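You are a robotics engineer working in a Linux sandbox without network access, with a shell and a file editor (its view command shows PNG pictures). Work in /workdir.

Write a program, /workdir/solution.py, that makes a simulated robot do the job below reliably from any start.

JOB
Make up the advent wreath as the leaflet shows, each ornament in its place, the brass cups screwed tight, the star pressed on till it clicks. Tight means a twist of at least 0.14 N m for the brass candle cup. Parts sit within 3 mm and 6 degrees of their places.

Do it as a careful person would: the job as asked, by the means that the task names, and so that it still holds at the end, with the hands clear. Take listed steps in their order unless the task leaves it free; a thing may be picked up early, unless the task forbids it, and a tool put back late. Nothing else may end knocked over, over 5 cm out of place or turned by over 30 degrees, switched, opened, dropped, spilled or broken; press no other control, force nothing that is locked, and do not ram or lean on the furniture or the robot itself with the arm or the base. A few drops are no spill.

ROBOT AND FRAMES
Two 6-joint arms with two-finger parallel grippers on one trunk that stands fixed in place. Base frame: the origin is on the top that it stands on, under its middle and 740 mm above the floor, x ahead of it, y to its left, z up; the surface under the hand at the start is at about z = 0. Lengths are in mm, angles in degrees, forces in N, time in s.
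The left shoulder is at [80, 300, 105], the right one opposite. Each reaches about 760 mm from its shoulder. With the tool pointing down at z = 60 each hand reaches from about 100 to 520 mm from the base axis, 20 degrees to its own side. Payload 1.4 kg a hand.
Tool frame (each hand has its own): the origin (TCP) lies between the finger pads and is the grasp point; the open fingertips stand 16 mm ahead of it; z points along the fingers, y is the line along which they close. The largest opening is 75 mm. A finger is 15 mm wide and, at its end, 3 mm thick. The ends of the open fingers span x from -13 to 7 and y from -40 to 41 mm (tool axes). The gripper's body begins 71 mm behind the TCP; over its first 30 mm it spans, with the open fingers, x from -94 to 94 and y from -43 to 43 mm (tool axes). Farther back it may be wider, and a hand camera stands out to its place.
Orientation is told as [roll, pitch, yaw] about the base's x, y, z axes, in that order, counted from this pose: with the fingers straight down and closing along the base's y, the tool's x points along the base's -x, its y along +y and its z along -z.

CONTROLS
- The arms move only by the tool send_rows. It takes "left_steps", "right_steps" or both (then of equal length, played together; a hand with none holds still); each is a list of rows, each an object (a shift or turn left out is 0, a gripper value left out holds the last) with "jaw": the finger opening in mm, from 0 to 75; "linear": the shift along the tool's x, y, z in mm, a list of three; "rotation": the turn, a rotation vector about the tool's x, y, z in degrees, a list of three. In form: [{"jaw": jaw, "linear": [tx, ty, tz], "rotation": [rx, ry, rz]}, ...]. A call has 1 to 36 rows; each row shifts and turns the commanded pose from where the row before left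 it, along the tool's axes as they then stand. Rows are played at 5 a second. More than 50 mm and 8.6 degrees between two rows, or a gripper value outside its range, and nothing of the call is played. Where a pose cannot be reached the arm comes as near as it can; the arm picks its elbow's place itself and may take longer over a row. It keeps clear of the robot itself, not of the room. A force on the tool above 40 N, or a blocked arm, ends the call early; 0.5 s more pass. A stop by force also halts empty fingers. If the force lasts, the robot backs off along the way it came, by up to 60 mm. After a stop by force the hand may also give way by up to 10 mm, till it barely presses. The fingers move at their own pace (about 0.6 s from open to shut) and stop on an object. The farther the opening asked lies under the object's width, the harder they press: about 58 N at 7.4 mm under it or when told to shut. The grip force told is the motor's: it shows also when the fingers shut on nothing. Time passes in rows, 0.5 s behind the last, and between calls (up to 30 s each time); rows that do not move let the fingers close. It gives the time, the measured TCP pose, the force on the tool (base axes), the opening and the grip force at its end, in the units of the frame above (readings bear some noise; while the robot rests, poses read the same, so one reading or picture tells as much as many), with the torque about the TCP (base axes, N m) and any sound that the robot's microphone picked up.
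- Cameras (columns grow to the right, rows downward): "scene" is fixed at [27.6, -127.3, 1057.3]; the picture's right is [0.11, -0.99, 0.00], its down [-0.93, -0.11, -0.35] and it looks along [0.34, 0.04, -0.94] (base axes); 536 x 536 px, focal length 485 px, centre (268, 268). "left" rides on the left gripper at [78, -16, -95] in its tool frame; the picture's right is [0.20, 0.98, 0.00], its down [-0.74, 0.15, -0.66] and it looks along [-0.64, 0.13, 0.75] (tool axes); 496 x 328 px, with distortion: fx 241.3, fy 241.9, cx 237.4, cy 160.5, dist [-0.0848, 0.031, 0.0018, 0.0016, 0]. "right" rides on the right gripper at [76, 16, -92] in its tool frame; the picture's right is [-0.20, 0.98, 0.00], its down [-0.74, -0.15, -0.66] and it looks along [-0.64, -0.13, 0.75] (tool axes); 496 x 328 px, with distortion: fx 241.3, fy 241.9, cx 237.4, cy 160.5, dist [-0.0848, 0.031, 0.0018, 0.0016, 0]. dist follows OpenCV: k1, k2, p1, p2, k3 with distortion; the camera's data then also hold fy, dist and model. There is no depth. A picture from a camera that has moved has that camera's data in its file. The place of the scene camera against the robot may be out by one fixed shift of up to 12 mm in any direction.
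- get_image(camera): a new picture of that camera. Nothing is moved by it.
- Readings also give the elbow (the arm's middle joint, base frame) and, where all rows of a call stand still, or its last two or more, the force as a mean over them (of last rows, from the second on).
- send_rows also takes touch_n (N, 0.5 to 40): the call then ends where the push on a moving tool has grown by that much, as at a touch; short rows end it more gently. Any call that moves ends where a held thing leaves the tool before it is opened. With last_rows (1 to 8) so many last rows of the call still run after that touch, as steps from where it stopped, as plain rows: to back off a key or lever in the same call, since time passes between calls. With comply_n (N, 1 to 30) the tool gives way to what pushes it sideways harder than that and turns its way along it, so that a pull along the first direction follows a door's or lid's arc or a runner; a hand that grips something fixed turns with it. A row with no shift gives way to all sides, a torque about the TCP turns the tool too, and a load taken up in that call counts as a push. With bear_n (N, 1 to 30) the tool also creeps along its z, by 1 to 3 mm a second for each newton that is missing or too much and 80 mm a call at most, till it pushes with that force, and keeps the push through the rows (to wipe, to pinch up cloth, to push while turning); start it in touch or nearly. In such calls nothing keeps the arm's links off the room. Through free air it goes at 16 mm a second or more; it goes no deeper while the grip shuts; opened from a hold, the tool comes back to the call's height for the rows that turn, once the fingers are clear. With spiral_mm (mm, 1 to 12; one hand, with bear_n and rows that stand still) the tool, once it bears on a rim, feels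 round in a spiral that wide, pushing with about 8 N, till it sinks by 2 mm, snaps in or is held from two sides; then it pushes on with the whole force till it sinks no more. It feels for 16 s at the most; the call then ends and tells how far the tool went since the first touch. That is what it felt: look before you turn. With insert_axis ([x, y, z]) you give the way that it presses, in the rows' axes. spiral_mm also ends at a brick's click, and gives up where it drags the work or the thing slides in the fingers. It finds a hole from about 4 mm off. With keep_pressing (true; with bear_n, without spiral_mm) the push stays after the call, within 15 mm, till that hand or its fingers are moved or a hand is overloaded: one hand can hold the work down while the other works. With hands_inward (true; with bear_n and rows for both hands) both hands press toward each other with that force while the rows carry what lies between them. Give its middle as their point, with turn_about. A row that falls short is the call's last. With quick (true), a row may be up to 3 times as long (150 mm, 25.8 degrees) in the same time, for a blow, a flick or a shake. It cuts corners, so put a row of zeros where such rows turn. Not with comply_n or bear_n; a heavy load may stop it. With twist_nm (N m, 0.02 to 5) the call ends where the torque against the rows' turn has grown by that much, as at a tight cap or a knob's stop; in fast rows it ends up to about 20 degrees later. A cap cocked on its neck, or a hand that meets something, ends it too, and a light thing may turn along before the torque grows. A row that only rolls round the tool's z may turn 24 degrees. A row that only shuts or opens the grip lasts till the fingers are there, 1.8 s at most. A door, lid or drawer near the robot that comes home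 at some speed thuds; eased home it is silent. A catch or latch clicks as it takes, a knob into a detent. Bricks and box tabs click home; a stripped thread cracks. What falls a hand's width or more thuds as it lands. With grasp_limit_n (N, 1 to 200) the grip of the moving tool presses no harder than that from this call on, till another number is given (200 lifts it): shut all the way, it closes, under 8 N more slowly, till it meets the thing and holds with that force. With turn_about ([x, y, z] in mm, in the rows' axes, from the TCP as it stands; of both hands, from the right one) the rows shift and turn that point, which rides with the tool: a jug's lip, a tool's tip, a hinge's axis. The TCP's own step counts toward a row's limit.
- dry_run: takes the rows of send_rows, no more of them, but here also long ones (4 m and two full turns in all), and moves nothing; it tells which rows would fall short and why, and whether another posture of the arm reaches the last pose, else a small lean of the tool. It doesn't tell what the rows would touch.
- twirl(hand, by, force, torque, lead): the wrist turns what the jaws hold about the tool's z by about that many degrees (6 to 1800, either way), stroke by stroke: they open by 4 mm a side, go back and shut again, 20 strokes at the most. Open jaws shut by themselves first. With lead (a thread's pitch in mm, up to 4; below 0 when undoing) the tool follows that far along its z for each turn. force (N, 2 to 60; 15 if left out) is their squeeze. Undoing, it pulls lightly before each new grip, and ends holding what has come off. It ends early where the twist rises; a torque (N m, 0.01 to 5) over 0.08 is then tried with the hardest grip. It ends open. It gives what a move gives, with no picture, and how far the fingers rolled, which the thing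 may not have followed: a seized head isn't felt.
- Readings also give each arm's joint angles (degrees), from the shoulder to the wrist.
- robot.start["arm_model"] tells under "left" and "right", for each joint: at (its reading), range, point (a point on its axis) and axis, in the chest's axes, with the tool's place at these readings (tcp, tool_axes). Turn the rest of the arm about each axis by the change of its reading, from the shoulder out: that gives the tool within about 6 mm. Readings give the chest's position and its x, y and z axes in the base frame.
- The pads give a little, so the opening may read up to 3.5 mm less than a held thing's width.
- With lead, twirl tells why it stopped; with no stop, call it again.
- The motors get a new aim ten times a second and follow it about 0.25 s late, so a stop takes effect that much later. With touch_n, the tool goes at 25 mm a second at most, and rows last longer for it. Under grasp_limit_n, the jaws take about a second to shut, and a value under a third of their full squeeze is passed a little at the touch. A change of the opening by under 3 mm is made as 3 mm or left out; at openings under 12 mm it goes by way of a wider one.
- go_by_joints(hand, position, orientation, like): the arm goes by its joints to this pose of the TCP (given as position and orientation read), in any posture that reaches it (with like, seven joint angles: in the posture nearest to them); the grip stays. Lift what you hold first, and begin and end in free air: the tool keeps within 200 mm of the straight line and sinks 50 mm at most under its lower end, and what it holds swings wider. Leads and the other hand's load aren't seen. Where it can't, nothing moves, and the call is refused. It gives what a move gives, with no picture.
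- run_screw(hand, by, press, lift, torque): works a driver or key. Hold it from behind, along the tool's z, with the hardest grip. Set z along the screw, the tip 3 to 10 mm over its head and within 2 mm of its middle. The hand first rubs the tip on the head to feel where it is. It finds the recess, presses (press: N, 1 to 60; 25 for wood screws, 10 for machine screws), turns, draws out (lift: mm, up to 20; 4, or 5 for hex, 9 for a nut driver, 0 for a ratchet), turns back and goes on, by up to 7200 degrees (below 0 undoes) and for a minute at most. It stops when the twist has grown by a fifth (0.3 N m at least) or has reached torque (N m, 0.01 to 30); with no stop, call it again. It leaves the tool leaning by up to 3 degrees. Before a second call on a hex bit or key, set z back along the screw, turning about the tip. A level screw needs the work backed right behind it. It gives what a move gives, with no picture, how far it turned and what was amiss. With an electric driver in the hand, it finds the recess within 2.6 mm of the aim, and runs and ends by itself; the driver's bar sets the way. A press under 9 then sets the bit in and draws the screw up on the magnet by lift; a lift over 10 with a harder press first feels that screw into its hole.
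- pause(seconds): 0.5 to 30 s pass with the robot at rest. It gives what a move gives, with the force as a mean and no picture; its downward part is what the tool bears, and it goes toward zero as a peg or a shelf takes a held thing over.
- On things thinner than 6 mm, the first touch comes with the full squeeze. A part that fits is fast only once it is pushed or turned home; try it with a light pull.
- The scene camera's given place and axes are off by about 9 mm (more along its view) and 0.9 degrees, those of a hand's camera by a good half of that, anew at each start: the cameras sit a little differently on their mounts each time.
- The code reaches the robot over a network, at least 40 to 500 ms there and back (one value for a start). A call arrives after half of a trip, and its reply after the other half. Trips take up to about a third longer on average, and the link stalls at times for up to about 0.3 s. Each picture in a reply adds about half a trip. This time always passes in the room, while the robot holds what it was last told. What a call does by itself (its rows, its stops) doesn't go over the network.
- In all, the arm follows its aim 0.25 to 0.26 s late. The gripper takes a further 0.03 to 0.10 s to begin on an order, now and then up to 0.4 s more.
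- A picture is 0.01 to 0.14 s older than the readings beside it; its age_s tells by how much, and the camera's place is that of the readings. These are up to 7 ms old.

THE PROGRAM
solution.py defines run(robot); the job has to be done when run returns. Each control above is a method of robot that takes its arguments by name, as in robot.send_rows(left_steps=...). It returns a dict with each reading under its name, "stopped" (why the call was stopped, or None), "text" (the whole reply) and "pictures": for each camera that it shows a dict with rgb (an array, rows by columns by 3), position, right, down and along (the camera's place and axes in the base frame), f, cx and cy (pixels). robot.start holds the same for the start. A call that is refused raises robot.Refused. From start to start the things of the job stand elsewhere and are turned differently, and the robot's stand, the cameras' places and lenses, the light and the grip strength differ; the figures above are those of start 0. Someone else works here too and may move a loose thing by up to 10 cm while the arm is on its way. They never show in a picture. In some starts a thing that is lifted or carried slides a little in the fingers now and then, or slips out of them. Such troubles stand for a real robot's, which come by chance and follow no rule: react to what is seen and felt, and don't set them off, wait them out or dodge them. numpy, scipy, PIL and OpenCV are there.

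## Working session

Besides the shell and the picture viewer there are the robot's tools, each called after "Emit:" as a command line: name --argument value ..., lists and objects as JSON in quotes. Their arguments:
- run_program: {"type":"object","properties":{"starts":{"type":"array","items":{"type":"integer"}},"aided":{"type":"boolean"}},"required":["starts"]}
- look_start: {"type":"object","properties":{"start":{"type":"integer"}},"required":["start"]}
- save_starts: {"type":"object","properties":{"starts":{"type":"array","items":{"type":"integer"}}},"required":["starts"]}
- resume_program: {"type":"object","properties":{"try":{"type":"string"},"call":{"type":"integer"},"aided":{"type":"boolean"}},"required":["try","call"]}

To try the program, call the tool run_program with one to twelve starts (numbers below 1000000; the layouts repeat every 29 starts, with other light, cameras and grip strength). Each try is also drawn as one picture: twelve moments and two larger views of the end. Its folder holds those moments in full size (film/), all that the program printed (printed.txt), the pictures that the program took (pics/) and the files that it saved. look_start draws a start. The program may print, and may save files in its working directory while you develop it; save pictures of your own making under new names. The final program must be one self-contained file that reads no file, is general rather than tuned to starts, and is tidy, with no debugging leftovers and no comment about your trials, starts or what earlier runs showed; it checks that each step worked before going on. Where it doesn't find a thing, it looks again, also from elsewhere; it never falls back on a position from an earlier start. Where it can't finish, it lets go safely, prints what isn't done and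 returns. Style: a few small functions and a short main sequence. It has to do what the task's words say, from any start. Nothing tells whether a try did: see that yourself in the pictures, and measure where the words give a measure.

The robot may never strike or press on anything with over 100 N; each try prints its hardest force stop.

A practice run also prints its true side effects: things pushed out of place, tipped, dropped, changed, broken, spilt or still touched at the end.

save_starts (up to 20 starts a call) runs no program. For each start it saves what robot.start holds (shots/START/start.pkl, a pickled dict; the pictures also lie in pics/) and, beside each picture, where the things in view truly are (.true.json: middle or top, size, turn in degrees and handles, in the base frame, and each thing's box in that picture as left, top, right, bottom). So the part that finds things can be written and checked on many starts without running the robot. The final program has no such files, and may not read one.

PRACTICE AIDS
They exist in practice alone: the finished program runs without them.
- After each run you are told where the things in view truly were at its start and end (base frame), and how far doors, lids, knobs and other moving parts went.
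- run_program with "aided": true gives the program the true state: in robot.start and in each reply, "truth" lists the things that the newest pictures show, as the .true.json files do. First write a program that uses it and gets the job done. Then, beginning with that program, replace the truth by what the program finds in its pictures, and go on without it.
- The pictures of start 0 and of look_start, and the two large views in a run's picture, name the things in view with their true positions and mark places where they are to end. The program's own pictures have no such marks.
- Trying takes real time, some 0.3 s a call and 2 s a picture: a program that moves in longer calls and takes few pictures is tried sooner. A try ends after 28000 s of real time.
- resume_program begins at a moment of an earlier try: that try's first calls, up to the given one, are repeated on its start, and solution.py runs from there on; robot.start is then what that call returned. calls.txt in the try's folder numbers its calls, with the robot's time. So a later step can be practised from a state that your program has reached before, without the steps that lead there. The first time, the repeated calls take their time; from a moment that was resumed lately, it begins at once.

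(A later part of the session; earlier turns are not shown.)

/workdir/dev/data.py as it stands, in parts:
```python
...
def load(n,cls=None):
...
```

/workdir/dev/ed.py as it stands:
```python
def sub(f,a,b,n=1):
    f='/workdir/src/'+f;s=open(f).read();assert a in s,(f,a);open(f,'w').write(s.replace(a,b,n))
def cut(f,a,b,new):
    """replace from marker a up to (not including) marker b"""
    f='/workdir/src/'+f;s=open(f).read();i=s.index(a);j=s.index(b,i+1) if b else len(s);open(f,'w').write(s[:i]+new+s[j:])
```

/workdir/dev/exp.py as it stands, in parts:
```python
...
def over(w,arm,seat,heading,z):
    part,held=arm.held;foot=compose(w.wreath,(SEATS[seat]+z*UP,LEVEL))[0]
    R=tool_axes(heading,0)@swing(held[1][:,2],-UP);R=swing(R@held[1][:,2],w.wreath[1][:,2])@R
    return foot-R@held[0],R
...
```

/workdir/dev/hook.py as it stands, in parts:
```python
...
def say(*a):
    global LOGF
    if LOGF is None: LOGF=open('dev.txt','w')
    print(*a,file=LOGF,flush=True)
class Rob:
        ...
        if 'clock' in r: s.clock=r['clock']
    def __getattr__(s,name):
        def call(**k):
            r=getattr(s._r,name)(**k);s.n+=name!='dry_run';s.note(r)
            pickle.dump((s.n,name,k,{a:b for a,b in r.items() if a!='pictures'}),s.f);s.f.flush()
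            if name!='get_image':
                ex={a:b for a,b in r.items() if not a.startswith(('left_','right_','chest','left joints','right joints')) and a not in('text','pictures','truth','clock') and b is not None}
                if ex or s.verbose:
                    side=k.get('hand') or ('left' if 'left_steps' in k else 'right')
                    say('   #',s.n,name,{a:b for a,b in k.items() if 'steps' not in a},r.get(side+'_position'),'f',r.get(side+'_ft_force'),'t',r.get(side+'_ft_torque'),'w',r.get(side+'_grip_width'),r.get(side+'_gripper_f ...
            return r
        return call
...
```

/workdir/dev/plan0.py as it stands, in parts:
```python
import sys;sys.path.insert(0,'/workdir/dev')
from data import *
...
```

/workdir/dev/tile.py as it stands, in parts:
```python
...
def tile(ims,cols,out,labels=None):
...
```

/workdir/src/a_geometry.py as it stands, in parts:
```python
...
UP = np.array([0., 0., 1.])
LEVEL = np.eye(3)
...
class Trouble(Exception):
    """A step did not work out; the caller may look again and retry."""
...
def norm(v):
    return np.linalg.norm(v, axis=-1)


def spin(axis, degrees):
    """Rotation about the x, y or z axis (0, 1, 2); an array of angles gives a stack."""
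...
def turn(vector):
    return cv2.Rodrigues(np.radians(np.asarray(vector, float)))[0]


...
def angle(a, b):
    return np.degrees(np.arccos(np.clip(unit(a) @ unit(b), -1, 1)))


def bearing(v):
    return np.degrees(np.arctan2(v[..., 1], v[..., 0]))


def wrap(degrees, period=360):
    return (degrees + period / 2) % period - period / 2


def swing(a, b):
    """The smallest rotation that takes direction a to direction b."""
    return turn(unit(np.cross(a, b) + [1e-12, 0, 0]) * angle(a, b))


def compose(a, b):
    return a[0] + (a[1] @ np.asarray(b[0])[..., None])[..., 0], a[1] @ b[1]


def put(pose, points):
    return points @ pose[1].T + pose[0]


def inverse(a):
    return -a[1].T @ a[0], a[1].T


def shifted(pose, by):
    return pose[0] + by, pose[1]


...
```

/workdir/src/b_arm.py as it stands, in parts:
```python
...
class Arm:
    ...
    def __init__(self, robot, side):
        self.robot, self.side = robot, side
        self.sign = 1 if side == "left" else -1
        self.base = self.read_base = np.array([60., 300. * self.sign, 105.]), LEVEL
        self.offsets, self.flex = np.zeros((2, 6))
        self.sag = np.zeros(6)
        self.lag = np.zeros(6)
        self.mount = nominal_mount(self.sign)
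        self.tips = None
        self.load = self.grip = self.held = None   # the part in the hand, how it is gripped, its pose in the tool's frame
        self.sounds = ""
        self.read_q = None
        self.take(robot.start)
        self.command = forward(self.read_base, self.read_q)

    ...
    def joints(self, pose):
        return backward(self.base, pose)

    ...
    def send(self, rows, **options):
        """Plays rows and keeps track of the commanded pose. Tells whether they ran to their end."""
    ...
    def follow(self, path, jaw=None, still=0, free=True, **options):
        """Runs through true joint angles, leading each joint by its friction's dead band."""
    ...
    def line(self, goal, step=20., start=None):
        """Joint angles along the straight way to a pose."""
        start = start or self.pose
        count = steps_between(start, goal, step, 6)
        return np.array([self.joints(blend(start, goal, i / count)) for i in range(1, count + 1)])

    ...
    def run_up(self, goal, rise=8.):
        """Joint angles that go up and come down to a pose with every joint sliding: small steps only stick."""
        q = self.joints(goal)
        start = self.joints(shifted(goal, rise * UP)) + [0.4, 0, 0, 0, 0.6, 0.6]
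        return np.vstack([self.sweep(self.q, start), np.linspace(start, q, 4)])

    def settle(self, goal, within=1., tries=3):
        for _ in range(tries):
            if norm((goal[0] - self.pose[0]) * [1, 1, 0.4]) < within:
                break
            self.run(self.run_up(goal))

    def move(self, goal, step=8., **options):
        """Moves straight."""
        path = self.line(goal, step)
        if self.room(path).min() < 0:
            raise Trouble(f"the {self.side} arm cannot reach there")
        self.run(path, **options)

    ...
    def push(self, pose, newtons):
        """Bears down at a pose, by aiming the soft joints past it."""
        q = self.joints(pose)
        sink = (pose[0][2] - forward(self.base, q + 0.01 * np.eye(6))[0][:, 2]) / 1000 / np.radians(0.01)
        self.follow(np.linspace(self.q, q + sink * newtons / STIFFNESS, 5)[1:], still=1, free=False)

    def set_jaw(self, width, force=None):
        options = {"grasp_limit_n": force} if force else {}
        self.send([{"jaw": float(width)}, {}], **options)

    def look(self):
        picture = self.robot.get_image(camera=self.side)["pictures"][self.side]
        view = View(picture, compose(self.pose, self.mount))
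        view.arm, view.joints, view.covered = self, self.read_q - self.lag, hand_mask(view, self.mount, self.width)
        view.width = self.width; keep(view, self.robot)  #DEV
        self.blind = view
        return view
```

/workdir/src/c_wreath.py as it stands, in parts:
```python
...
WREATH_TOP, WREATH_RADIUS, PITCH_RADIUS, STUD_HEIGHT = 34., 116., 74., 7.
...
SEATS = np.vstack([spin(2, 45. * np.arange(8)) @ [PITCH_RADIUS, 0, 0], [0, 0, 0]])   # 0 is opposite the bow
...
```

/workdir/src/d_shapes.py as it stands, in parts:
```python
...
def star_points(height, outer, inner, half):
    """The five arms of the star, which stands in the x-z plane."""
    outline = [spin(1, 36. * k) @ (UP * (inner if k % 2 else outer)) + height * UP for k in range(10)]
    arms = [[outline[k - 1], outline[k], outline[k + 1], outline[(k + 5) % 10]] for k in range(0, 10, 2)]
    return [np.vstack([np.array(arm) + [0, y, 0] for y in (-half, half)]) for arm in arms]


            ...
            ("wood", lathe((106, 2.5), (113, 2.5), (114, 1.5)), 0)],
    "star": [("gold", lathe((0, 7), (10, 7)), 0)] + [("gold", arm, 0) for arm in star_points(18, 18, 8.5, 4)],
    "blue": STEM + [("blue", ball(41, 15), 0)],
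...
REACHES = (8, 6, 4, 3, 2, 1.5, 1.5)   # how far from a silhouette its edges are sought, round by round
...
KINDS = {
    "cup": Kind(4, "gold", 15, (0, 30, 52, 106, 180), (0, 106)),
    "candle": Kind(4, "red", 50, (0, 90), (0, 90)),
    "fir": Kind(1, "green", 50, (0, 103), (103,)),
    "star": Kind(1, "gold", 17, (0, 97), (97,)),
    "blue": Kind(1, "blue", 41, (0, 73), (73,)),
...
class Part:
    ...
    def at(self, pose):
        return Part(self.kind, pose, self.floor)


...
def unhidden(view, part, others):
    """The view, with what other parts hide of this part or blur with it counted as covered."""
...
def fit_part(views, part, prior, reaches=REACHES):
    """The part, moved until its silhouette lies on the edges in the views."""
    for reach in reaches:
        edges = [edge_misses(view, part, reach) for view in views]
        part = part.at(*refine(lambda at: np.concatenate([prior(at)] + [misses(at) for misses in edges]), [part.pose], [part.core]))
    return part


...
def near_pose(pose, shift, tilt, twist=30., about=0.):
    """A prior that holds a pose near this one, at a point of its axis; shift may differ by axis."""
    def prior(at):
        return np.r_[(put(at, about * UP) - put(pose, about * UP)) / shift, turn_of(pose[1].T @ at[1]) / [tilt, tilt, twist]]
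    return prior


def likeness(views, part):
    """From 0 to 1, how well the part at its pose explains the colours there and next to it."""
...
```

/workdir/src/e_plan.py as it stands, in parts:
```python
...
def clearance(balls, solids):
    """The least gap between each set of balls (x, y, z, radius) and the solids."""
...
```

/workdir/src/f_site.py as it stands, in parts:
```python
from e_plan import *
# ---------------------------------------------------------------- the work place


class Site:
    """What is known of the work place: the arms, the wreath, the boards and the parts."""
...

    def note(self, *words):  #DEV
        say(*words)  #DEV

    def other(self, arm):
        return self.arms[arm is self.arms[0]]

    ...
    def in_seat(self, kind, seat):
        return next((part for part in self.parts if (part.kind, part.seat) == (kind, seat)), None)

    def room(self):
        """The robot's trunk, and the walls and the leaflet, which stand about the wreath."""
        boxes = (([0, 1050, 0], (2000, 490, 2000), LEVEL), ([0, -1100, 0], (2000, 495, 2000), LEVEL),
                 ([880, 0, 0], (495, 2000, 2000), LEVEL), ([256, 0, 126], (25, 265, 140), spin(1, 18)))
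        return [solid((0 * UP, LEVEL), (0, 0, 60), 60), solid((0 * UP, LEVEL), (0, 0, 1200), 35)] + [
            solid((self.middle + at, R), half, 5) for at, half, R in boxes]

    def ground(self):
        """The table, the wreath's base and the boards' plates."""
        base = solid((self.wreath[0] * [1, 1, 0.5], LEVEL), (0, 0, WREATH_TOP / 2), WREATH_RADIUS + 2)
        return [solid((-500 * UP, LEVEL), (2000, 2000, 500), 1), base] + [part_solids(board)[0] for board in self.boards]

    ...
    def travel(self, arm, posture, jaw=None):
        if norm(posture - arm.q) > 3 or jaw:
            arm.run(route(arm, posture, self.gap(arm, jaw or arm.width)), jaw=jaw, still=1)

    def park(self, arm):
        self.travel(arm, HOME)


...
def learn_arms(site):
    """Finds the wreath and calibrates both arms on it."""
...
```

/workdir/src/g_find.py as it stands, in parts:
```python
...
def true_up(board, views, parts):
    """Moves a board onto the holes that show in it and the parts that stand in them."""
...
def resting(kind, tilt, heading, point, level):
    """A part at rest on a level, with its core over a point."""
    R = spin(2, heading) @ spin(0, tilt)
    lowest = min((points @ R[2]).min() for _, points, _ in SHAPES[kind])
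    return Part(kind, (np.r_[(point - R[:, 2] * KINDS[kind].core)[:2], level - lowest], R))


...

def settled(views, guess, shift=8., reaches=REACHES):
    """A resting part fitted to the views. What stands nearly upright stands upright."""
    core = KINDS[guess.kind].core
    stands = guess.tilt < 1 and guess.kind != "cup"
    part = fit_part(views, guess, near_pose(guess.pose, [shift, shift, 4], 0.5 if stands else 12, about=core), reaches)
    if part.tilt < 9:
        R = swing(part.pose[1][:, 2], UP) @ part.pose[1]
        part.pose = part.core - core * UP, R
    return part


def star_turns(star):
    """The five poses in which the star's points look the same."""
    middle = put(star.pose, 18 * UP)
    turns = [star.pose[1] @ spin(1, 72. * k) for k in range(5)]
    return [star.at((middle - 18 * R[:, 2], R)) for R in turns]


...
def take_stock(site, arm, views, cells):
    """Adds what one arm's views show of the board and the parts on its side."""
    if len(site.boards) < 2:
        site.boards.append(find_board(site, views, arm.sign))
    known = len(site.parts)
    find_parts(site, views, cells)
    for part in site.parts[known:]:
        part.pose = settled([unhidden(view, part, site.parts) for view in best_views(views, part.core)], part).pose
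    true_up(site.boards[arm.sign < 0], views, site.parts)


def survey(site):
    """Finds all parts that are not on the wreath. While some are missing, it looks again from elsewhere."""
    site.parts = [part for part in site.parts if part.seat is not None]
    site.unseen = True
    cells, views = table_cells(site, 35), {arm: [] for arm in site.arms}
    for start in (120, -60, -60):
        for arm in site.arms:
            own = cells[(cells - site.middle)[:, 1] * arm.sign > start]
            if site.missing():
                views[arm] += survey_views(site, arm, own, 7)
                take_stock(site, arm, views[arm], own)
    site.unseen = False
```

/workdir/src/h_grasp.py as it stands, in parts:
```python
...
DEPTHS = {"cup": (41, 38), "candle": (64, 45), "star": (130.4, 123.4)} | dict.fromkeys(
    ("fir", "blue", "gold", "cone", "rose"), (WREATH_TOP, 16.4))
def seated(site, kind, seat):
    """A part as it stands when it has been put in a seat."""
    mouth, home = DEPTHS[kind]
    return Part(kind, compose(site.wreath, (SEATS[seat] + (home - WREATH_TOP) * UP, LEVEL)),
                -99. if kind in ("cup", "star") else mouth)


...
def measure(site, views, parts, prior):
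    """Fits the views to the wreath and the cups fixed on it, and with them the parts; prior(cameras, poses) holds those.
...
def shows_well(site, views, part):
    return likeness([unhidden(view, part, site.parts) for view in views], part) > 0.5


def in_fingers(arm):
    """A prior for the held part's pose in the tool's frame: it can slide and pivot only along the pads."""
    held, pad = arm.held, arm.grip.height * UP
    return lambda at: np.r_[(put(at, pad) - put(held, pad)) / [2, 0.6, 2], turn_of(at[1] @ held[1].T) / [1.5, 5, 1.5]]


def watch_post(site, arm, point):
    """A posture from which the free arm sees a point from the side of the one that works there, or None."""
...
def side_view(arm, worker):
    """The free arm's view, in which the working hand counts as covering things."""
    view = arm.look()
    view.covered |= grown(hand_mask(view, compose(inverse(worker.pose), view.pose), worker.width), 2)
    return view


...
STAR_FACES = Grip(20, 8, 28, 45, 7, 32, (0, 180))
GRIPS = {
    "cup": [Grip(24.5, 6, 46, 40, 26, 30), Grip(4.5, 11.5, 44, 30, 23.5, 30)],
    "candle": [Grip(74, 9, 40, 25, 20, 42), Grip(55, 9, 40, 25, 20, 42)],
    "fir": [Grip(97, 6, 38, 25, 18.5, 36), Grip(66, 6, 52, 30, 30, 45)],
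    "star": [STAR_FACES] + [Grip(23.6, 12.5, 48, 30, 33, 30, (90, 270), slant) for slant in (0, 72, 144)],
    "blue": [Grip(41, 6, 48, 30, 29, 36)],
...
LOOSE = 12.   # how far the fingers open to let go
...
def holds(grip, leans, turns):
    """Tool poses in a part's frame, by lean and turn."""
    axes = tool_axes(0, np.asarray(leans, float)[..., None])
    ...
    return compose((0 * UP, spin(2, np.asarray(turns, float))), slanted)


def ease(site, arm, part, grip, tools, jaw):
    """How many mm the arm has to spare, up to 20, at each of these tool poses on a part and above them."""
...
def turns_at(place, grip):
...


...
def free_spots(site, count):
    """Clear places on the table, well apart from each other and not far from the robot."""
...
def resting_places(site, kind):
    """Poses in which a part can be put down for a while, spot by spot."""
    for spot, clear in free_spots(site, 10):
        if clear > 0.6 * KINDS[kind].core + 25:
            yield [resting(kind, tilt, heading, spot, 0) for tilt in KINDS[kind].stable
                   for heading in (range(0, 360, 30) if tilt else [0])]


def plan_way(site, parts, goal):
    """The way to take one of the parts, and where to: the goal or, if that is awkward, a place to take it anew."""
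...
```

View /workdir/view/a.png

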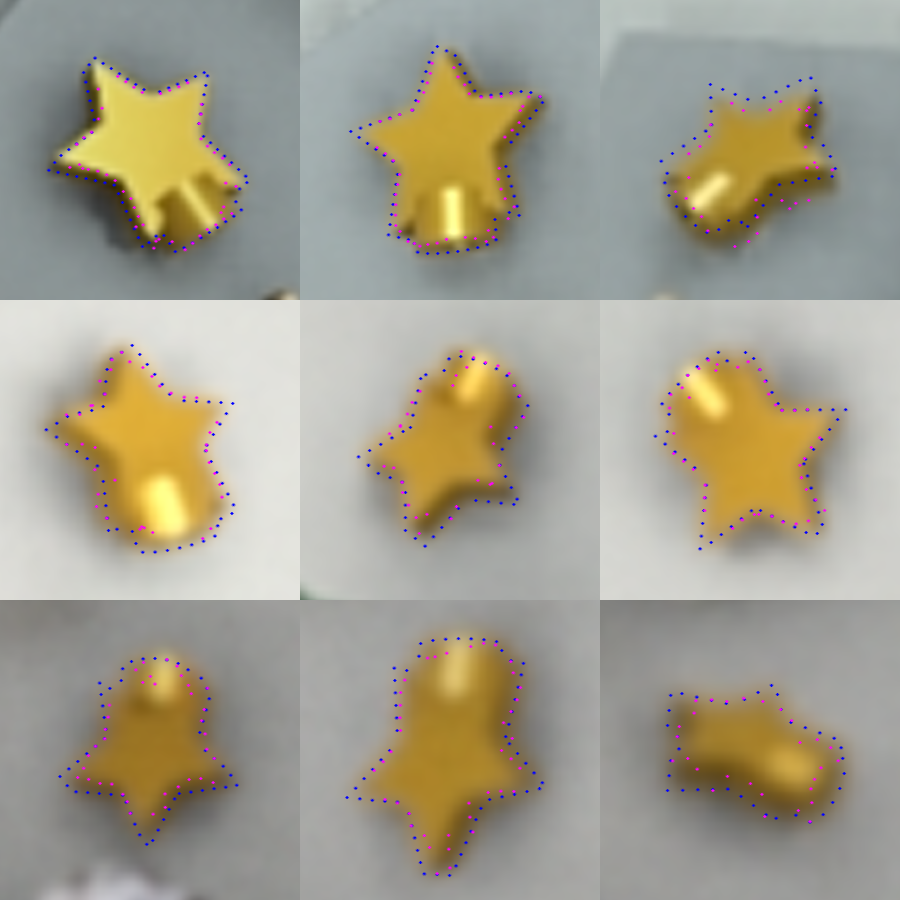

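```bash
cd /workdir; python - <<'E'
import sys;sys.path.insert(0,'dev')
from ed import *
sub('d_shapes.py','star_points(18, 18, 8.5, 4)','star_points(18, 17.5, 8.5, 4)')
cut('g_find.py','def settled(','def star_turns','''def settled(views, guess, shift=(8, 8, 4), reaches=REACHES):
    """A resting part fitted to the views. What stands nearly upright stands upright."""
    core = KINDS[guess.kind].core
    stands = guess.tilt < 1 and guess.kind != "cup"
    part = fit_part(views, guess, near_pose(guess.pose, shift, *((0.5, 30) if stands else (12, 4)), core), reaches)
    if part.tilt < 9:
        R = swing(part.pose[1][:, 2], UP) @ part.pose[1]
        part.pose = part.core - core * UP, R
    return part


''')
sub('g_find.py','''    true_up(site.boards[arm.sign < 0], views, site.parts)
''','''    true_up(site.boards[arm.sign < 0], views, site.parts)
    for part in site.parts[known:]:
        corners = put(part.pose, np.vstack([points for _, points, _ in part.shape]))
        sunk = -clearance(np.c_[corners, 0 * corners[:, 0]], np.array(site.ground()))
        part.pose = shifted(part.pose, np.clip(sunk, 0, 4) * UP)
''')
sub('f_site.py','''jaw=jaw, still=1)
''','''jaw=jaw, still=1)
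        arm.free_height = arm.pose[0][2]
''')
sub('b_arm.py','''        self.sounds = ""
''','''        self.sounds, self.free_height = "", 0.
''')
E
cat > src/i_job.py <<'E'
from h_grasp import *
# ---------------------------------------------------------------- taking and leaving


def close_on(arm, grip):
    arm.set_jaw(0, grip.force)
    if abs(arm.width - grip.width) > 2 + 0.15 * grip.width:
        raise Trouble(f"the fingers closed to {arm.width} mm instead of {grip.width}")


def let_go(arm):
    """Takes the strain off the arm and opens the fingers a little."""
    arm.follow([arm.q], free=False)
    arm.set_jaw(min(arm.width + LOOSE, 75), 30)
    arm.load = None


def rise(arm, by):
    arm.move(shifted(arm.pose, by * UP), free=False)


def check_load(site, arm):
    """Sees how the part lies in the fingers."""
    part, tool, prior = arm.load, arm.pose, in_fingers(arm)
    part.pose, part.floor = compose(tool, arm.held), -99.
    view = arm.look()
    part.pose = fit_part([view], part, lambda at: prior(compose(inverse(tool), at))).pose
    site.note("  held", compose(inverse(tool), part.pose)[0] - arm.held[0], round(angle(compose(inverse(tool), part.pose)[1][:, 2], arm.held[1][:, 2]), 1), round(likeness([view], part), 2), arm.width, site.truth(part))  #DEV
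    arm.held = compose(inverse(tool), part.pose)
    if likeness([view], part) < 0.4:
        raise Trouble(f"the {part.kind} is not in the fingers as it should be")


def take(site, way):
    """Looks at a part from close by, grips it and lifts it."""
    _, _, part, arm, grip, hold = way
    site.note("take", part.kind, arm.side, part.pose[0], round(part.tilt), "grip", GRIPS[part.kind].index(grip), "spare %.0f" % way.spare, "lean %.0f" % np.degrees(np.arctan2(-hold[1][2, 0], -hold[1][2, 2])))  #DEV
    site.travel(arm, arm.joints(shifted(compose(part.pose, hold), grip.rise * UP)), grip.opening)
    view, expected = arm.look(), part.core
    part.pose = settled([unhidden(view, part, site.parts)], part, (5, 5, 1.5)).pose
    site.note("  seen", part.core - expected, round(part.tilt), round(likeness([unhidden(view, part, site.parts)], part), 2), site.truth(part))  #DEV
    if norm(part.core - expected) > 8 or not shows_well(site, [view], part):
        raise Trouble(f"the {part.kind} is not where it was")
    tool = shifted(compose(part.pose, hold), -1.5 * UP * (part.tilt > 60))
    arm.move(shifted(tool, 8 * UP))
    arm.follow(arm.run_up(tool), free=part.tilt < 60)
    close_on(arm, grip)
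    arm.load, arm.grip, arm.held = part, grip, inverse(hold)
    rise(arm, grip.rise)
    check_load(site, arm)


def easiest_turn(site, arm, place):
    """The ease with which the held part can be left at a place, and its pose there at the best turn about its axis."""
    turns = turns_at(place, arm.grip)
    poses = compose(place.pose, (np.zeros((len(turns), 3)), spin(2, np.subtract(turns, turns[0]))))
    spare = ease(site, arm, place, arm.grip, compose(poses, inverse(arm.held)), arm.width + LOOSE)
    return spare.max(), (poses[0][spare.argmax()], poses[1][spare.argmax()])


def carry(site, arm, place, height):
    """Brings the held part to a height above a place. Gives the pose that it will have there."""
    spare, pose = easiest_turn(site, arm, place)
    if spare < 1:
        raise Trouble(f"the {place.kind} cannot be put there as it is held")
    site.travel(arm, arm.joints(shifted(compose(pose, inverse(arm.held)), height * UP)))
    return pose


def put_down(site, arm, place):
    part, pose = arm.load, carry(site, arm, place, 20)
    site.note("put down", part.kind, pose[0], round(place.tilt))  #DEV
    check_load(site, arm)
    arm.move(shifted(compose(pose, inverse(arm.held)), -2 * UP), step=3, free=False)
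    let_go(arm)
    part.pose, part.floor = pose, -99.
    rise(arm, arm.grip.rise)
    site.park(arm)


# ---------------------------------------------------------------- putting in

def look_together(site, arm, watched):
    return [arm.look()] + ([side_view(site.other(arm), arm)] if watched else [])


def in_its_seat(site, part):
    """A prior that keeps a part near its seat."""
    mouth, home = DEPTHS[part.kind]
    upright = swing(part.pose[1][:, 2], UP) @ part.pose[1]
    return near_pose((seated(site, part.kind, part.seat).pose[0], upright), [2, 2, 4], 3, about=mouth - home)


def observe(site, arm, watched, goal):
    """Measures the held part against its seat. Gives the tool pose that has it home, and its foot's way from there."""
    part, fingers = arm.load, in_fingers(arm)
    part.pose = compose(arm.pose, arm.held)
    firs = [site.in_seat("fir", 8)] * (part.kind == "star")
    stands = [in_its_seat(site, fir) for fir in firs]
    views = look_together(site, arm, watched)

    def held(camera, pose):
        return compose(compose(arm.mount, inverse(camera)), pose)

    measure(site, views, [part] + firs, lambda cameras, poses: np.concatenate(
        [fingers(held(cameras[0], poses[0]))] + [stand(poses[1]) for stand in stands]))
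    foot = put(firs[0].pose, (DEPTHS["star"][1] - DEPTHS["fir"][1]) * UP) if firs else goal[0]
    site.note("  obs", part.pose[0] - foot, "tilt %.1f" % part.tilt, "held", held(views[0].pose, part.pose)[0] - arm.held[0], "fix", *[put(v.fix, foot) - foot for v in views], [int(v.landmarks) for v in views], "like %.2f" % likeness([unhidden(v, part, site.parts) for v in views], part), site.truth(part, foot))  #DEV
    arm.held = held(views[0].pose, part.pose)
    if not shows_well(site, views, part):
        raise Trouble(f"the {part.kind} is not in the fingers as it should be")
    return compose(compose(views[0].fix, (foot, goal[1])), inverse(arm.held)), part.pose[0] - foot


def find_mouth(site, arm, watched, goal):
    """Dips the held part at its seat until its foot is seen to go in. Gives how far it still is from home."""
    mouth, home = DEPTHS[arm.load.kind]
    depth = mouth - home
    for aside in [np.zeros(3)] * 3 + list(spin(2, [0, 180, 90, 270]) @ [1.2, 0, 0]):
        tool, _ = observe(site, arm, watched, goal)
        if ease(site, arm, arm.load.at(compose(tool, arm.held)), arm.grip, shifted(tool, np.zeros((1, 3)))[:1] + (tool[1][None],), arm.width) < 0:
            raise Trouble(f"the {arm.load.kind} has turned in the fingers")
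        above = shifted(tool, aside + (depth + 3) * UP)
        arm.run(arm.run_up(above))
        arm.settle(above, 0.6)
        arm.move(shifted(tool, aside + (depth - 6) * UP), step=2, free=False)
        _, away = observe(site, arm, watched, goal)
        if away[2] < depth - 2 and norm(away[:2]) < 3:
            return away[2]
        rise(arm, 14)
    raise Trouble(f"the {arm.load.kind} does not go into its seat")


def insert(site, arm, seat):
    """Puts the held part in a seat, while the other hand's camera watches from the side."""
    part, watcher = arm.load, site.other(arm)
    place, (mouth, home) = seated(site, part.kind, seat), DEPTHS[part.kind]
    goal = carry(site, arm, place, mouth - home + 12)
    post = watch_post(site, watcher, goal[0] + (mouth - home + 5) * UP)
    watched = post is not None
    site.note("insert", part.kind, seat, arm.side, arm.q, "watched", watched)  #DEV
    if watched:
        site.travel(watcher, post, 75)
    part.floor = place.floor
    left = find_mouth(site, arm, watched, goal)
    for force in (3, 10, 20):
        if left > 1.2 and part.kind != "cup":
            end = shifted(arm.pose, -left * UP)
            arm.move(end, step=3, free=False)
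            arm.push(end, force)
            left = observe(site, arm, watched, goal)[1][2]
    let_go(arm)
    part.seat = seat
    rise(arm, arm.grip.rise)
    confirm(site, look_together(site, arm, watched), part)
    site.park(watcher)


def confirm(site, views, part):
    """Measures a part that should stand in its seat; if it does not, it counts as loose again."""
    prior = in_its_seat(site, part)
    measure(site, views, [part], lambda _, poses: prior(poses[0]))
    away = part.pose[0] - seated(site, part.kind, part.seat).pose[0]
    site.note("  confirm", part.kind, away, "tilt %.1f" % part.tilt, "fix", *[put(v.fix, part.core) - part.core for v in views], [int(v.landmarks) for v in views], "like %.2f" % likeness([unhidden(v, part, site.parts) for v in views], part), site.truth(part))  #DEV
    if norm(away[:2]) > 4 or away[2] > 2.5 or part.tilt > 7 or not shows_well(site, views, part):
        part.seat = None
        raise Trouble(f"the {part.kind} does not stand in its seat")


def put_in(site, kind, seat):
    """Fetches a part, by way of a resting place if need be, and puts it in its seat."""
    goal = seated(site, kind, seat)
    for _ in range(4):
        if holders := [arm for arm in site.arms if arm.load]:
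            return insert(site, holders[0], seat)
        loose = [part for part in site.parts if part.kind == kind and part.seat is None]
        if not loose:
            raise Trouble(f"no {kind} is to be found")
        for arm in site.arms:
            site.park(arm)
        way, place = plan_way(site, loose, goal)
        take(site, way)
        if place is not goal:
            put_down(site, way.arm, place)
    raise Trouble(f"the {kind} cannot be brought to its seat")


# ---------------------------------------------------------------- making fast

TIGHT = 0.32   # N m as read; the joints' friction is part of that
CUP_GRIP = GRIPS["cup"][0]


def longest_stroke(site, cup):
    """The arm that can turn a cup farthest in one go, and its holds along that stroke, 3 degrees apart."""
    leans, turns, strokes = np.arange(-10, 46, 5.), np.arange(360, 0, -6.), []
    for arm in site.arms:
        spare = ease(site, arm, cup, CUP_GRIP, compose(cup.pose, holds(CUP_GRIP, leans, turns)), 42)
        for lean, good in zip(leans, spare > 8):
            runs, _ = ndimage.label(np.tile(good, 2))
            run = np.flatnonzero(runs == np.bincount(runs, minlength=2)[1:].argmax() + 1)
            span = 6 * min(len(run) - 1, 34)
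            strokes.append((span - 2 * abs(lean - 3), arm, lean, 360 - 6 * np.median(run) if len(run) else 0, span))
    _, arm, lean, middle, span = max(strokes, key=lambda stroke: stroke[0])
    site.note("screw", arm.side, lean, span)  #DEV
    if span < 30:
        raise Trouble("no hand can turn the cup")
    return arm, holds(CUP_GRIP, lean, middle + np.arange(span / 2, -span / 2 - 1, -3))


def turn_cup(arm, tools):
    """One stroke with the cup in the fingers. Tells whether the cup became tight in it."""
    path = arm.joints(shifted(tools, arm.pose[0] - tools[0][0] - UP))
    if arm.follow(path[2::2], free=False, twist_nm=0.2):
        return False
    reached = norm(path - arm.q).argmin()
    for q in path[reached + 1:reached + 10]:
        arm.follow([q], still=1, free=False)
        say("    twist", arm.twist)  #DEV
        if arm.twist > TIGHT:
            return True
    return False


def screw(site, cup):
    """Screws a cup down its stud, stroke by stroke, until it is tight."""
    arm, stroke = longest_stroke(site, cup)
    site.park(site.other(arm))
    first = compose(cup.pose, (stroke[0][0], stroke[1][0]))
    site.travel(arm, arm.joints(shifted(first, CUP_GRIP.rise * UP)), 42)
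    view = arm.look()
    confirm(site, [view], cup)
    axis = compose(view.fix, (seated(site, "cup", cup.seat).pose[0], site.wreath[1]))
    for turned in range(0, 2400, 3 * len(stroke[0])):
        tools = compose(shifted(axis, -min(turned / 360, 4) * UP), stroke)
        arm.run(arm.run_up((tools[0][0], tools[1][0])))
        close_on(arm, CUP_GRIP)
        tight = turn_cup(arm, tools)
        site.note("  stroke", turned, arm.pose[0] - tools[0][norm(arm.joints(tools) - arm.q).argmin()], arm.twist, arm.reply["stopped"], tight, site.truth(cup))  #DEV
        let_go(arm)
        if tight:
            break
        back = arm.joints(shifted(tools, 4 * UP))
        arm.run(back[norm(back - arm.q).argmin()::-2])
    rise(arm, CUP_GRIP.rise)
    cup.pose = compose(site.wreath, (SEATS[cup.seat], LEVEL))
    confirm(site, [arm.look()], cup)
    if not tight or cup.pose[0][2] > WREATH_TOP + 2:
        raise Trouble("the cup does not screw down tight")
    cup.pose, cup.fast = compose(site.wreath, (SEATS[cup.seat], LEVEL)), True


def star_askew(site, star):
    """By how much the star has to turn to face the bow."""
    return wrap(bearing(site.wreath[1][:, 1]) - bearing(star.pose[1][:, 0]), 180)


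def star_hold(site, star):
    """The arm and the hold by its faces with which the star can be turned to face the bow, and that turn."""
    askew, leans, ways = star_askew(site, star), np.arange(-10, 51, 5.), []
    for arm, by, side in itertools.product(site.arms, (askew, askew - np.copysign(180, askew)), STAR_FACES.turns):
        tools = compose(star.pose, holds(STAR_FACES, leans, side + np.linspace(0, by, 8)))
        spare = ease(site, arm, star, STAR_FACES, tools, STAR_FACES.opening).min(1)
        hold = [x[0] for x in holds(STAR_FACES, leans[spare.argmax()], [side])]
        ways.append((spare.max() - abs(by) / 60, arm, hold, by))
    spare, arm, hold, by = max(ways, key=lambda way: way[0])
    site.note("press", arm.side, spare, by, np.degrees(np.arctan2(-hold[1][2, 0], -hold[1][2, 2])))  #DEV
    if spare < 0:
        raise Trouble("no hand can get at the star")
    return arm, hold, by


def press(site, star):
    """Turns the star to face the bow and presses it on until it clicks."""
    star.pose = star.pose[0], swing(star.pose[1][:, 2], UP) @ star.pose[1]
    arm, hold, by = star_hold(site, star)
    site.park(site.other(arm))
    site.travel(arm, arm.joints(shifted(compose(star.pose, hold), STAR_FACES.rise * UP)), STAR_FACES.opening)
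    view = arm.look()
    confirm(site, [view], star)
    pose = compose(view.fix, (star.pose[0], spin(2, bearing(star.pose[1][:, 0]))))
    by += wrap(star_askew(site, star) - by, 180)
    arm.move(shifted(compose(pose, hold), 8 * UP))
    arm.run(arm.run_up(compose(pose, hold)))
    close_on(arm, STAR_FACES)
    tools = compose(compose(pose, (np.zeros((12, 3)), spin(2, np.linspace(0, by, 12)))), hold)
    arm.run(arm.joints(tools), free=False)
    for force in (6, 12, 18, 24, 30, 34):
        if not site.clicked():
            arm.push((tools[0][-1], tools[1][-1]), force)
            site.note("  push", force, arm.pose[0] - tools[0][-1], arm.reply[arm.side + "_ft_force"])  #DEV
    arm.move((tools[0][-1], tools[1][-1]), free=False)
    let_go(arm)
    star.pose = star.pose[0], spin(2, by) @ star.pose[1]
    rise(arm, STAR_FACES.rise)
    confirm(site, [arm.look()], star)
    site.note("  askew", star_askew(site, star))  #DEV
    if not site.clicked() or abs(star_askew(site, star)) > 4.5:
        raise Trouble("the star is not pressed on facing the bow")
    star.fast = True


# ---------------------------------------------------------------- the job

# The leaflet's order, as kind and seat. Seats count anticlockwise from the one opposite the bow; 8 is the middle.
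STEPS = [("cup", 7), ("cup", 5), ("cup", 1), ("cup", 3), ("fir", 8), ("star", 8), ("blue", 2), ("cone", 0), ("rose", 4),
         ("gold", 6), ("candle", 7), ("candle", 5), ("candle", 1), ("candle", 3)]
MAKE_FAST = {"cup": screw, "star": press}


def undone(site):
    parts = [site.in_seat(*step) for step in STEPS]
    return [step for step, part in zip(STEPS, parts) if not part or part.kind in MAKE_FAST and not part.fast]


def do_step(site, kind, seat):
    if not site.in_seat(kind, seat):
        put_in(site, kind, seat)
    if kind in MAKE_FAST:
        MAKE_FAST[kind](site, site.in_seat(kind, seat))


def withdraw(site):
    """Takes both hands straight up and out of the way. A hand keeps the loose part that it still holds."""
    for arm in site.arms:
        arm.send([{}])
        if not arm.load or arm.width < 0.7 * arm.grip.width:
            let_go(arm)
        if arm.pose[0][2] < arm.free_height - 3:
            path = arm.line(shifted(arm.pose, (arm.free_height - arm.pose[0][2]) * UP), 8)
            arm.follow(path[arm.room(path) > -2], free=False)
    for arm in sorted(site.arms, key=lambda arm: -arm.pose[0][2]):
        site.park(arm)


def put_away(site, arm):
    """Puts the held part down on the table, as it suits the way it is held."""
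    kind = arm.load.kind
    places = [resting(kind, tilt, heading, spot, 0) for spot, _ in free_spots(site, 3)
              for tilt in KINDS[kind].tilts if tilt % 180 == 0 or tilt > 60 for heading in range(0, 360 if tilt else 1, 30)]
    put_down(site, arm, max(places, key=lambda place: easiest_turn(site, arm, place)[0]))


def regroup(site, start_over):
    """After trouble: gets the hands clear and, unless one is to try again with what it holds, looks everything over."""
    withdraw(site)
    for arm in site.arms:
        if arm.load and start_over:
            put_away(site, arm)
    if not any(arm.load for arm in site.arms):
        survey(site)


def work(site):
    troubles = collections.Counter()
    while todo := undone(site):
        try:
            do_step(site, *todo[0])
        except Trouble as trouble:
            site.note("TROUBLE", todo[0], trouble)  #DEV
            troubles[todo[0]] += 1
            if troubles[todo[0]] > 2:
                raise
            regroup(site, troubles[todo[0]] % 2 == 0)
        site.checkpoint()  #DEV


def run(robot):
    site = Site(robot)
    try:
        learn_arms(site)
        survey(site)
        work(site)
    except Trouble as trouble:
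        print("Stopped:", trouble)
    withdraw(site)
    print("Not done:", undone(site)) if undone(site) else print("The wreath is made up.")
E
python - <<'E'
import sys;sys.path.insert(0,'/workdir/dev')
from ed import *
sub('i_job.py','''        if ease(site, arm, arm.load.at(compose(tool, arm.held)), arm.grip, shifted(tool, np.zeros((1, 3)))[:1] + (tool[1][None],), arm.width) < 0:
''','''        if ease(site, arm, arm.load.at(goal), arm.grip, (tool[0][None], tool[1][None]), arm.width) < 0:
''')
sub('f_site.py','''    def note(self, *words):  #DEV
        say(*words)  #DEV
''','''    def note(self, *words):  #DEV
        say("[%d]" % self.arms[0].robot.n, *words)  #DEV
    def truth(self, part, foot=None): return hook.truth(self, part, foot)  #DEV
    def checkpoint(self): hook.checkpoint(self)  #DEV
''')
sub('f_site.py','from e_plan import *\n','from e_plan import *\nimport hook  #DEV\n')
sub('f_site.py','''    def room(self):''','''    def clicked(self):
        return any("snap" in arm.sounds for arm in self.arms)

    def room(self):''')
E
cat >> dev/hook.py <<'E'
NAMES={'cup':'brass candle cup','candle':'red advent candle','fir':'tall wooden fir','blue':'blue bauble pick','gold':'gold bauble pick','cone':'pine cone pick','rose':'pink rose pick','star':'tree star'}
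MID=dict(cup=15,candle=50,fir=57,star=18,blue=28,gold=28,cone=31,rose=24.5)
def truth(site,part,foot=None):
    """true place (aided): measured minus true, and wreath motion"""
    rob=site.arms[0].robot
    if not hasattr(rob,'all'): return ''
    W=rob.truth.get('wreath base')
    if W is None: return ''
    a=np.radians(W['yaw']+90);c=np.array(W['centre'],float)+[8.7*np.cos(a),8.7*np.sin(a),0]
    if not hasattr(site,'w0'): site.w0=c,W['yaw'],np.r_[site.middle[:2]-c[:2],0]
    m=part.pose[0]+part.pose[1][:,2]*MID[part.kind];ts=[t for t in rob.all if t['name']==NAMES[part.kind]]
    d=c-site.w0[0];ws=' WREATH %s %s'%(d[:2].round(),W['yaw']-site.w0[1]) if np.linalg.norm(d)>1.5 or abs(W['yaw']-site.w0[1])>1 else ''
    if not ts: return '| unseen'+ws
    t=min(ts,key=lambda t:np.linalg.norm(t['centre']+site.w0[2]-m))
    return '| err %s tilt %s foot %s yaw %s'%((m-t['centre']-site.w0[2]).round(),t.get('tilt'),t['foot_top_z'][0],t['yaw'])+ws
def checkpoint(site):
    rob=site.arms[0].robot;keepers=[(a.robot,a.reply,a.blind.masks) for a in site.arms]
    for a in site.arms: a.robot=a.reply=a.blind.masks=None
    pickle.dump(site,open(f'site{rob.n}.pkl','wb'))
    for a,k in zip(site.arms,keepers): a.robot,a.reply,a.blind.masks=k
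    say('checkpoint',rob.n,'clock',rob.clock,'cpu %.0f'%time.process_time())
def restore(robot,run,n):
    import glob
    site=pickle.load(open(glob.glob(f'/workdir/runs/{run}*/site{n}.pkl')[0],'rb'));rob=Rob(robot);rob.n=n
    for a in site.arms: a.robot=rob;a.reply=robot.start
    return site
E
python - <<'E'
s=open('/workdir/dev/hook.py').read()
s=s.replace("def __getattr__(s,name):\n","def __getattr__(s,name):\n        if name=='all': raise AttributeError(name)\n")
s=s.replace("say('   #',s.n,name,{a:b for a,b in k.items() if 'steps' not in a},r.get(side+'_position'),'f',r.get(side+'_ft_force'),'t',r.get(side+'_ft_torque'),'w',r.get(side+'_grip_width'),r.get(side+'_gripper_force'),ex)","say('   #',s.n,side,'f',r.get(side+'_ft_force'),'t',r.get(side+'_ft_torque'),'w',r.get(side+'_grip_width'),str(ex)[:170])")
open('/workdir/dev/hook.py','w').write(s)
E
cat > solution.py <<'E'
import sys;sys.path.insert(0,'/workdir/dev')
from hook import *
import i_job,traceback
def run(robot):
    try: i_job.run(Rob(robot))
    except Exception: say(traceback.format_exc())
E
python - <<'E'
import sys;sys.path.insert(0,'/workdir/dev')
from ed import *
sub('i_job.py','        survey(site)\n        work(site)','        survey(site)\n        site.checkpoint()  #DEV\n        work(site)')
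E
python -c "import solution"
```

```text
(no output)
```

Emit:
run_program --starts '[1,6]' --aided true

```text
start 1: the program ran to its end; ended at 354 s after 156 calls; force stops 0; side effects: wreath cup1 is still touched; picture: runs/027_start1/film.png
truly, at the start (base frame, mm): wreath base middle [358.0, 44.0, 21.0], turned -90.0 degrees; red advent candle middle [405.0, 385.0, 58.0], turned -90.0 degrees; red advent candle middle [405.0, 335.0, 58.0], turned -90.0 degrees; red advent candle middle [405.0, 285.0, 58.0], turned -90.0 degrees; red advent candle middle [405.0, 235.0, 58.0], turned -90.0 degrees; pink rose pick middle [324.0, -276.0, 33.0], turned -90.0 degrees; gold bauble pick middle [339.0, -376.0, 28.0], turned 75.0 degrees; pine cone pick middle [489.0, -402.0, 31.0], turned 175.0 degrees; blue bauble pick middle [325.0, -225.0, 36.0], turned -90.0 degrees; tall wooden fir middle [492.0, -241.0, 57.0], turned 179.0 degrees; brass candle cup middle [234.0, 318.0, 15.0], turned -141.0 degrees; brass candle cup middle [306.0, 447.0, 15.0], turned 70.0 degrees; brass candle cup middle [213.0, 391.0, 15.0], turned 104.0 degrees; brass candle cup middle [504.0, 317.0, 15.0], turned -25.0 degrees; tree star middle [421.0, -352.0, 12.0], turned -172.0 degrees; trimmings board middle [365.0, -250.0, 13.0], turned -90.0 degrees
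truly, at the end (base frame, mm): wreath base middle [358.0, 44.0, 21.0], turned -90.0 degrees; red advent candle middle [405.0, 385.0, 58.0], turned -90.0 degrees; red advent candle middle [405.0, 335.0, 58.0], turned -90.0 degrees; red advent candle middle [405.0, 285.0, 58.0], turned -90.0 degrees; red advent candle middle [405.0, 235.0, 58.0], turned -90.0 degrees; pink rose pick middle [324.0, -276.0, 33.0], turned -90.0 degrees; gold bauble pick middle [339.0, -376.0, 28.0], turned 75.0 degrees; pine cone pick middle [489.0, -402.0, 31.0], turned 175.0 degrees; blue bauble pick middle [325.0, -225.0, 36.0], turned -90.0 degrees; tall wooden fir middle [492.0, -241.0, 57.0], turned 179.0 degrees; brass candle cup middle [234.0, 318.0, 15.0], turned -141.0 degrees; brass candle cup middle [322.0, 306.0, 236.0], turned 30.0 degrees; brass candle cup middle [213.0, 391.0, 15.0], turned 104.0 degrees; brass candle cup middle [504.0, 317.0, 15.0], turned -25.0 degrees; tree star middle [421.0, -352.0, 12.0], turned -172.0 degrees; trimmings board middle [365.0, -250.0, 13.0], turned -90.0 degrees
Stopped: the cup has turned in the fingers
Not done: [('cup', 7), ('cup', 5), ('cup', 1), ('cup', 3), ('fir', 8), ('star', 8), ('blue', 2), ('cone', 0), ('rose', 4), ('gold', 6), ('candle', 7), ('candle', 5), ('candle', 1), ('candle', 3)]

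start 6: the program ran to its end; ended at 345 s after 155 calls; force stops 0; side effects: wreath cup0 is still touched; picture: runs/027_start6/film.png
truly, at the start (base frame, mm): wreath base middle [281.0, -87.0, 21.0], turned -87.0 degrees; red advent candle middle [355.0, 235.0, 58.0], turned -90.0 degrees; red advent candle middle [355.0, 185.0, 58.0], turned -90.0 degrees; red advent candle middle [355.0, 135.0, 58.0], turned -90.0 degrees; red advent candle middle [355.0, 85.0, 58.0], turned -90.0 degrees; pink rose pick middle [267.0, -435.0, 33.0], turned -86.0 degrees; gold bauble pick middle [447.0, -283.0, 28.0], turned 136.0 degrees; pine cone pick middle [353.0, -501.0, 39.0], turned -42.0 degrees; blue bauble pick middle [443.0, -498.0, 28.0], turned -44.0 degrees; tall wooden fir middle [438.0, -358.0, 57.0], turned 110.0 degrees; brass candle cup middle [157.0, 147.0, 15.0], turned 62.0 degrees; brass candle cup middle [275.0, 185.0, 23.0], turned -90.0 degrees; brass candle cup middle [271.0, 267.0, 23.0], turned 7.0 degrees; brass candle cup middle [446.0, 105.0, 15.0], turned -74.0 degrees; tree star middle [349.0, -442.0, 26.0], turned -86.0 degrees; trimmings board middle [306.0, -406.0, 13.0], turned -86.0 degrees
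truly, at the end (base frame, mm): wreath base middle [281.0, -87.0, 21.0], turned -87.0 degrees; red advent candle middle [355.0, 235.0, 58.0], turned -90.0 degrees; red advent candle middle [355.0, 185.0, 58.0], turned -90.0 degrees; red advent candle middle [355.0, 135.0, 58.0], turned -90.0 degrees; red advent candle middle [355.0, 85.0, 58.0], turned -90.0 degrees; pink rose pick middle [267.0, -435.0, 33.0], turned -86.0 degrees; gold bauble pick middle [447.0, -283.0, 28.0], turned 136.0 degrees; pine cone pick middle [353.0, -501.0, 39.0], turned -42.0 degrees; blue bauble pick middle [443.0, -498.0, 28.0], turned -44.0 degrees; tall wooden fir middle [438.0, -358.0, 57.0], turned 110.0 degrees; brass candle cup middle [323.0, -308.0, 238.0], turned -8.0 degrees; brass candle cup middle [275.0, 185.0, 23.0], turned -90.0 degrees; brass candle cup middle [271.0, 267.0, 23.0], turned 7.0 degrees; brass candle cup middle [446.0, 105.0, 15.0], turned -74.0 degrees; tree star middle [349.0, -442.0, 26.0], turned -86.0 degrees; trimmings board middle [306.0, -406.0, 13.0], turned -86.0 degrees
Stopped: the cup has turned in the fingers
Not done: [('cup', 7), ('cup', 5), ('cup', 1), ('cup', 3), ('fir', 8), ('star', 8), ('blue', 2), ('cone', 0), ('rose', 4), ('gold', 6), ('candle', 7), ('candle', 5), ('candle', 1), ('candle', 3)]
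```

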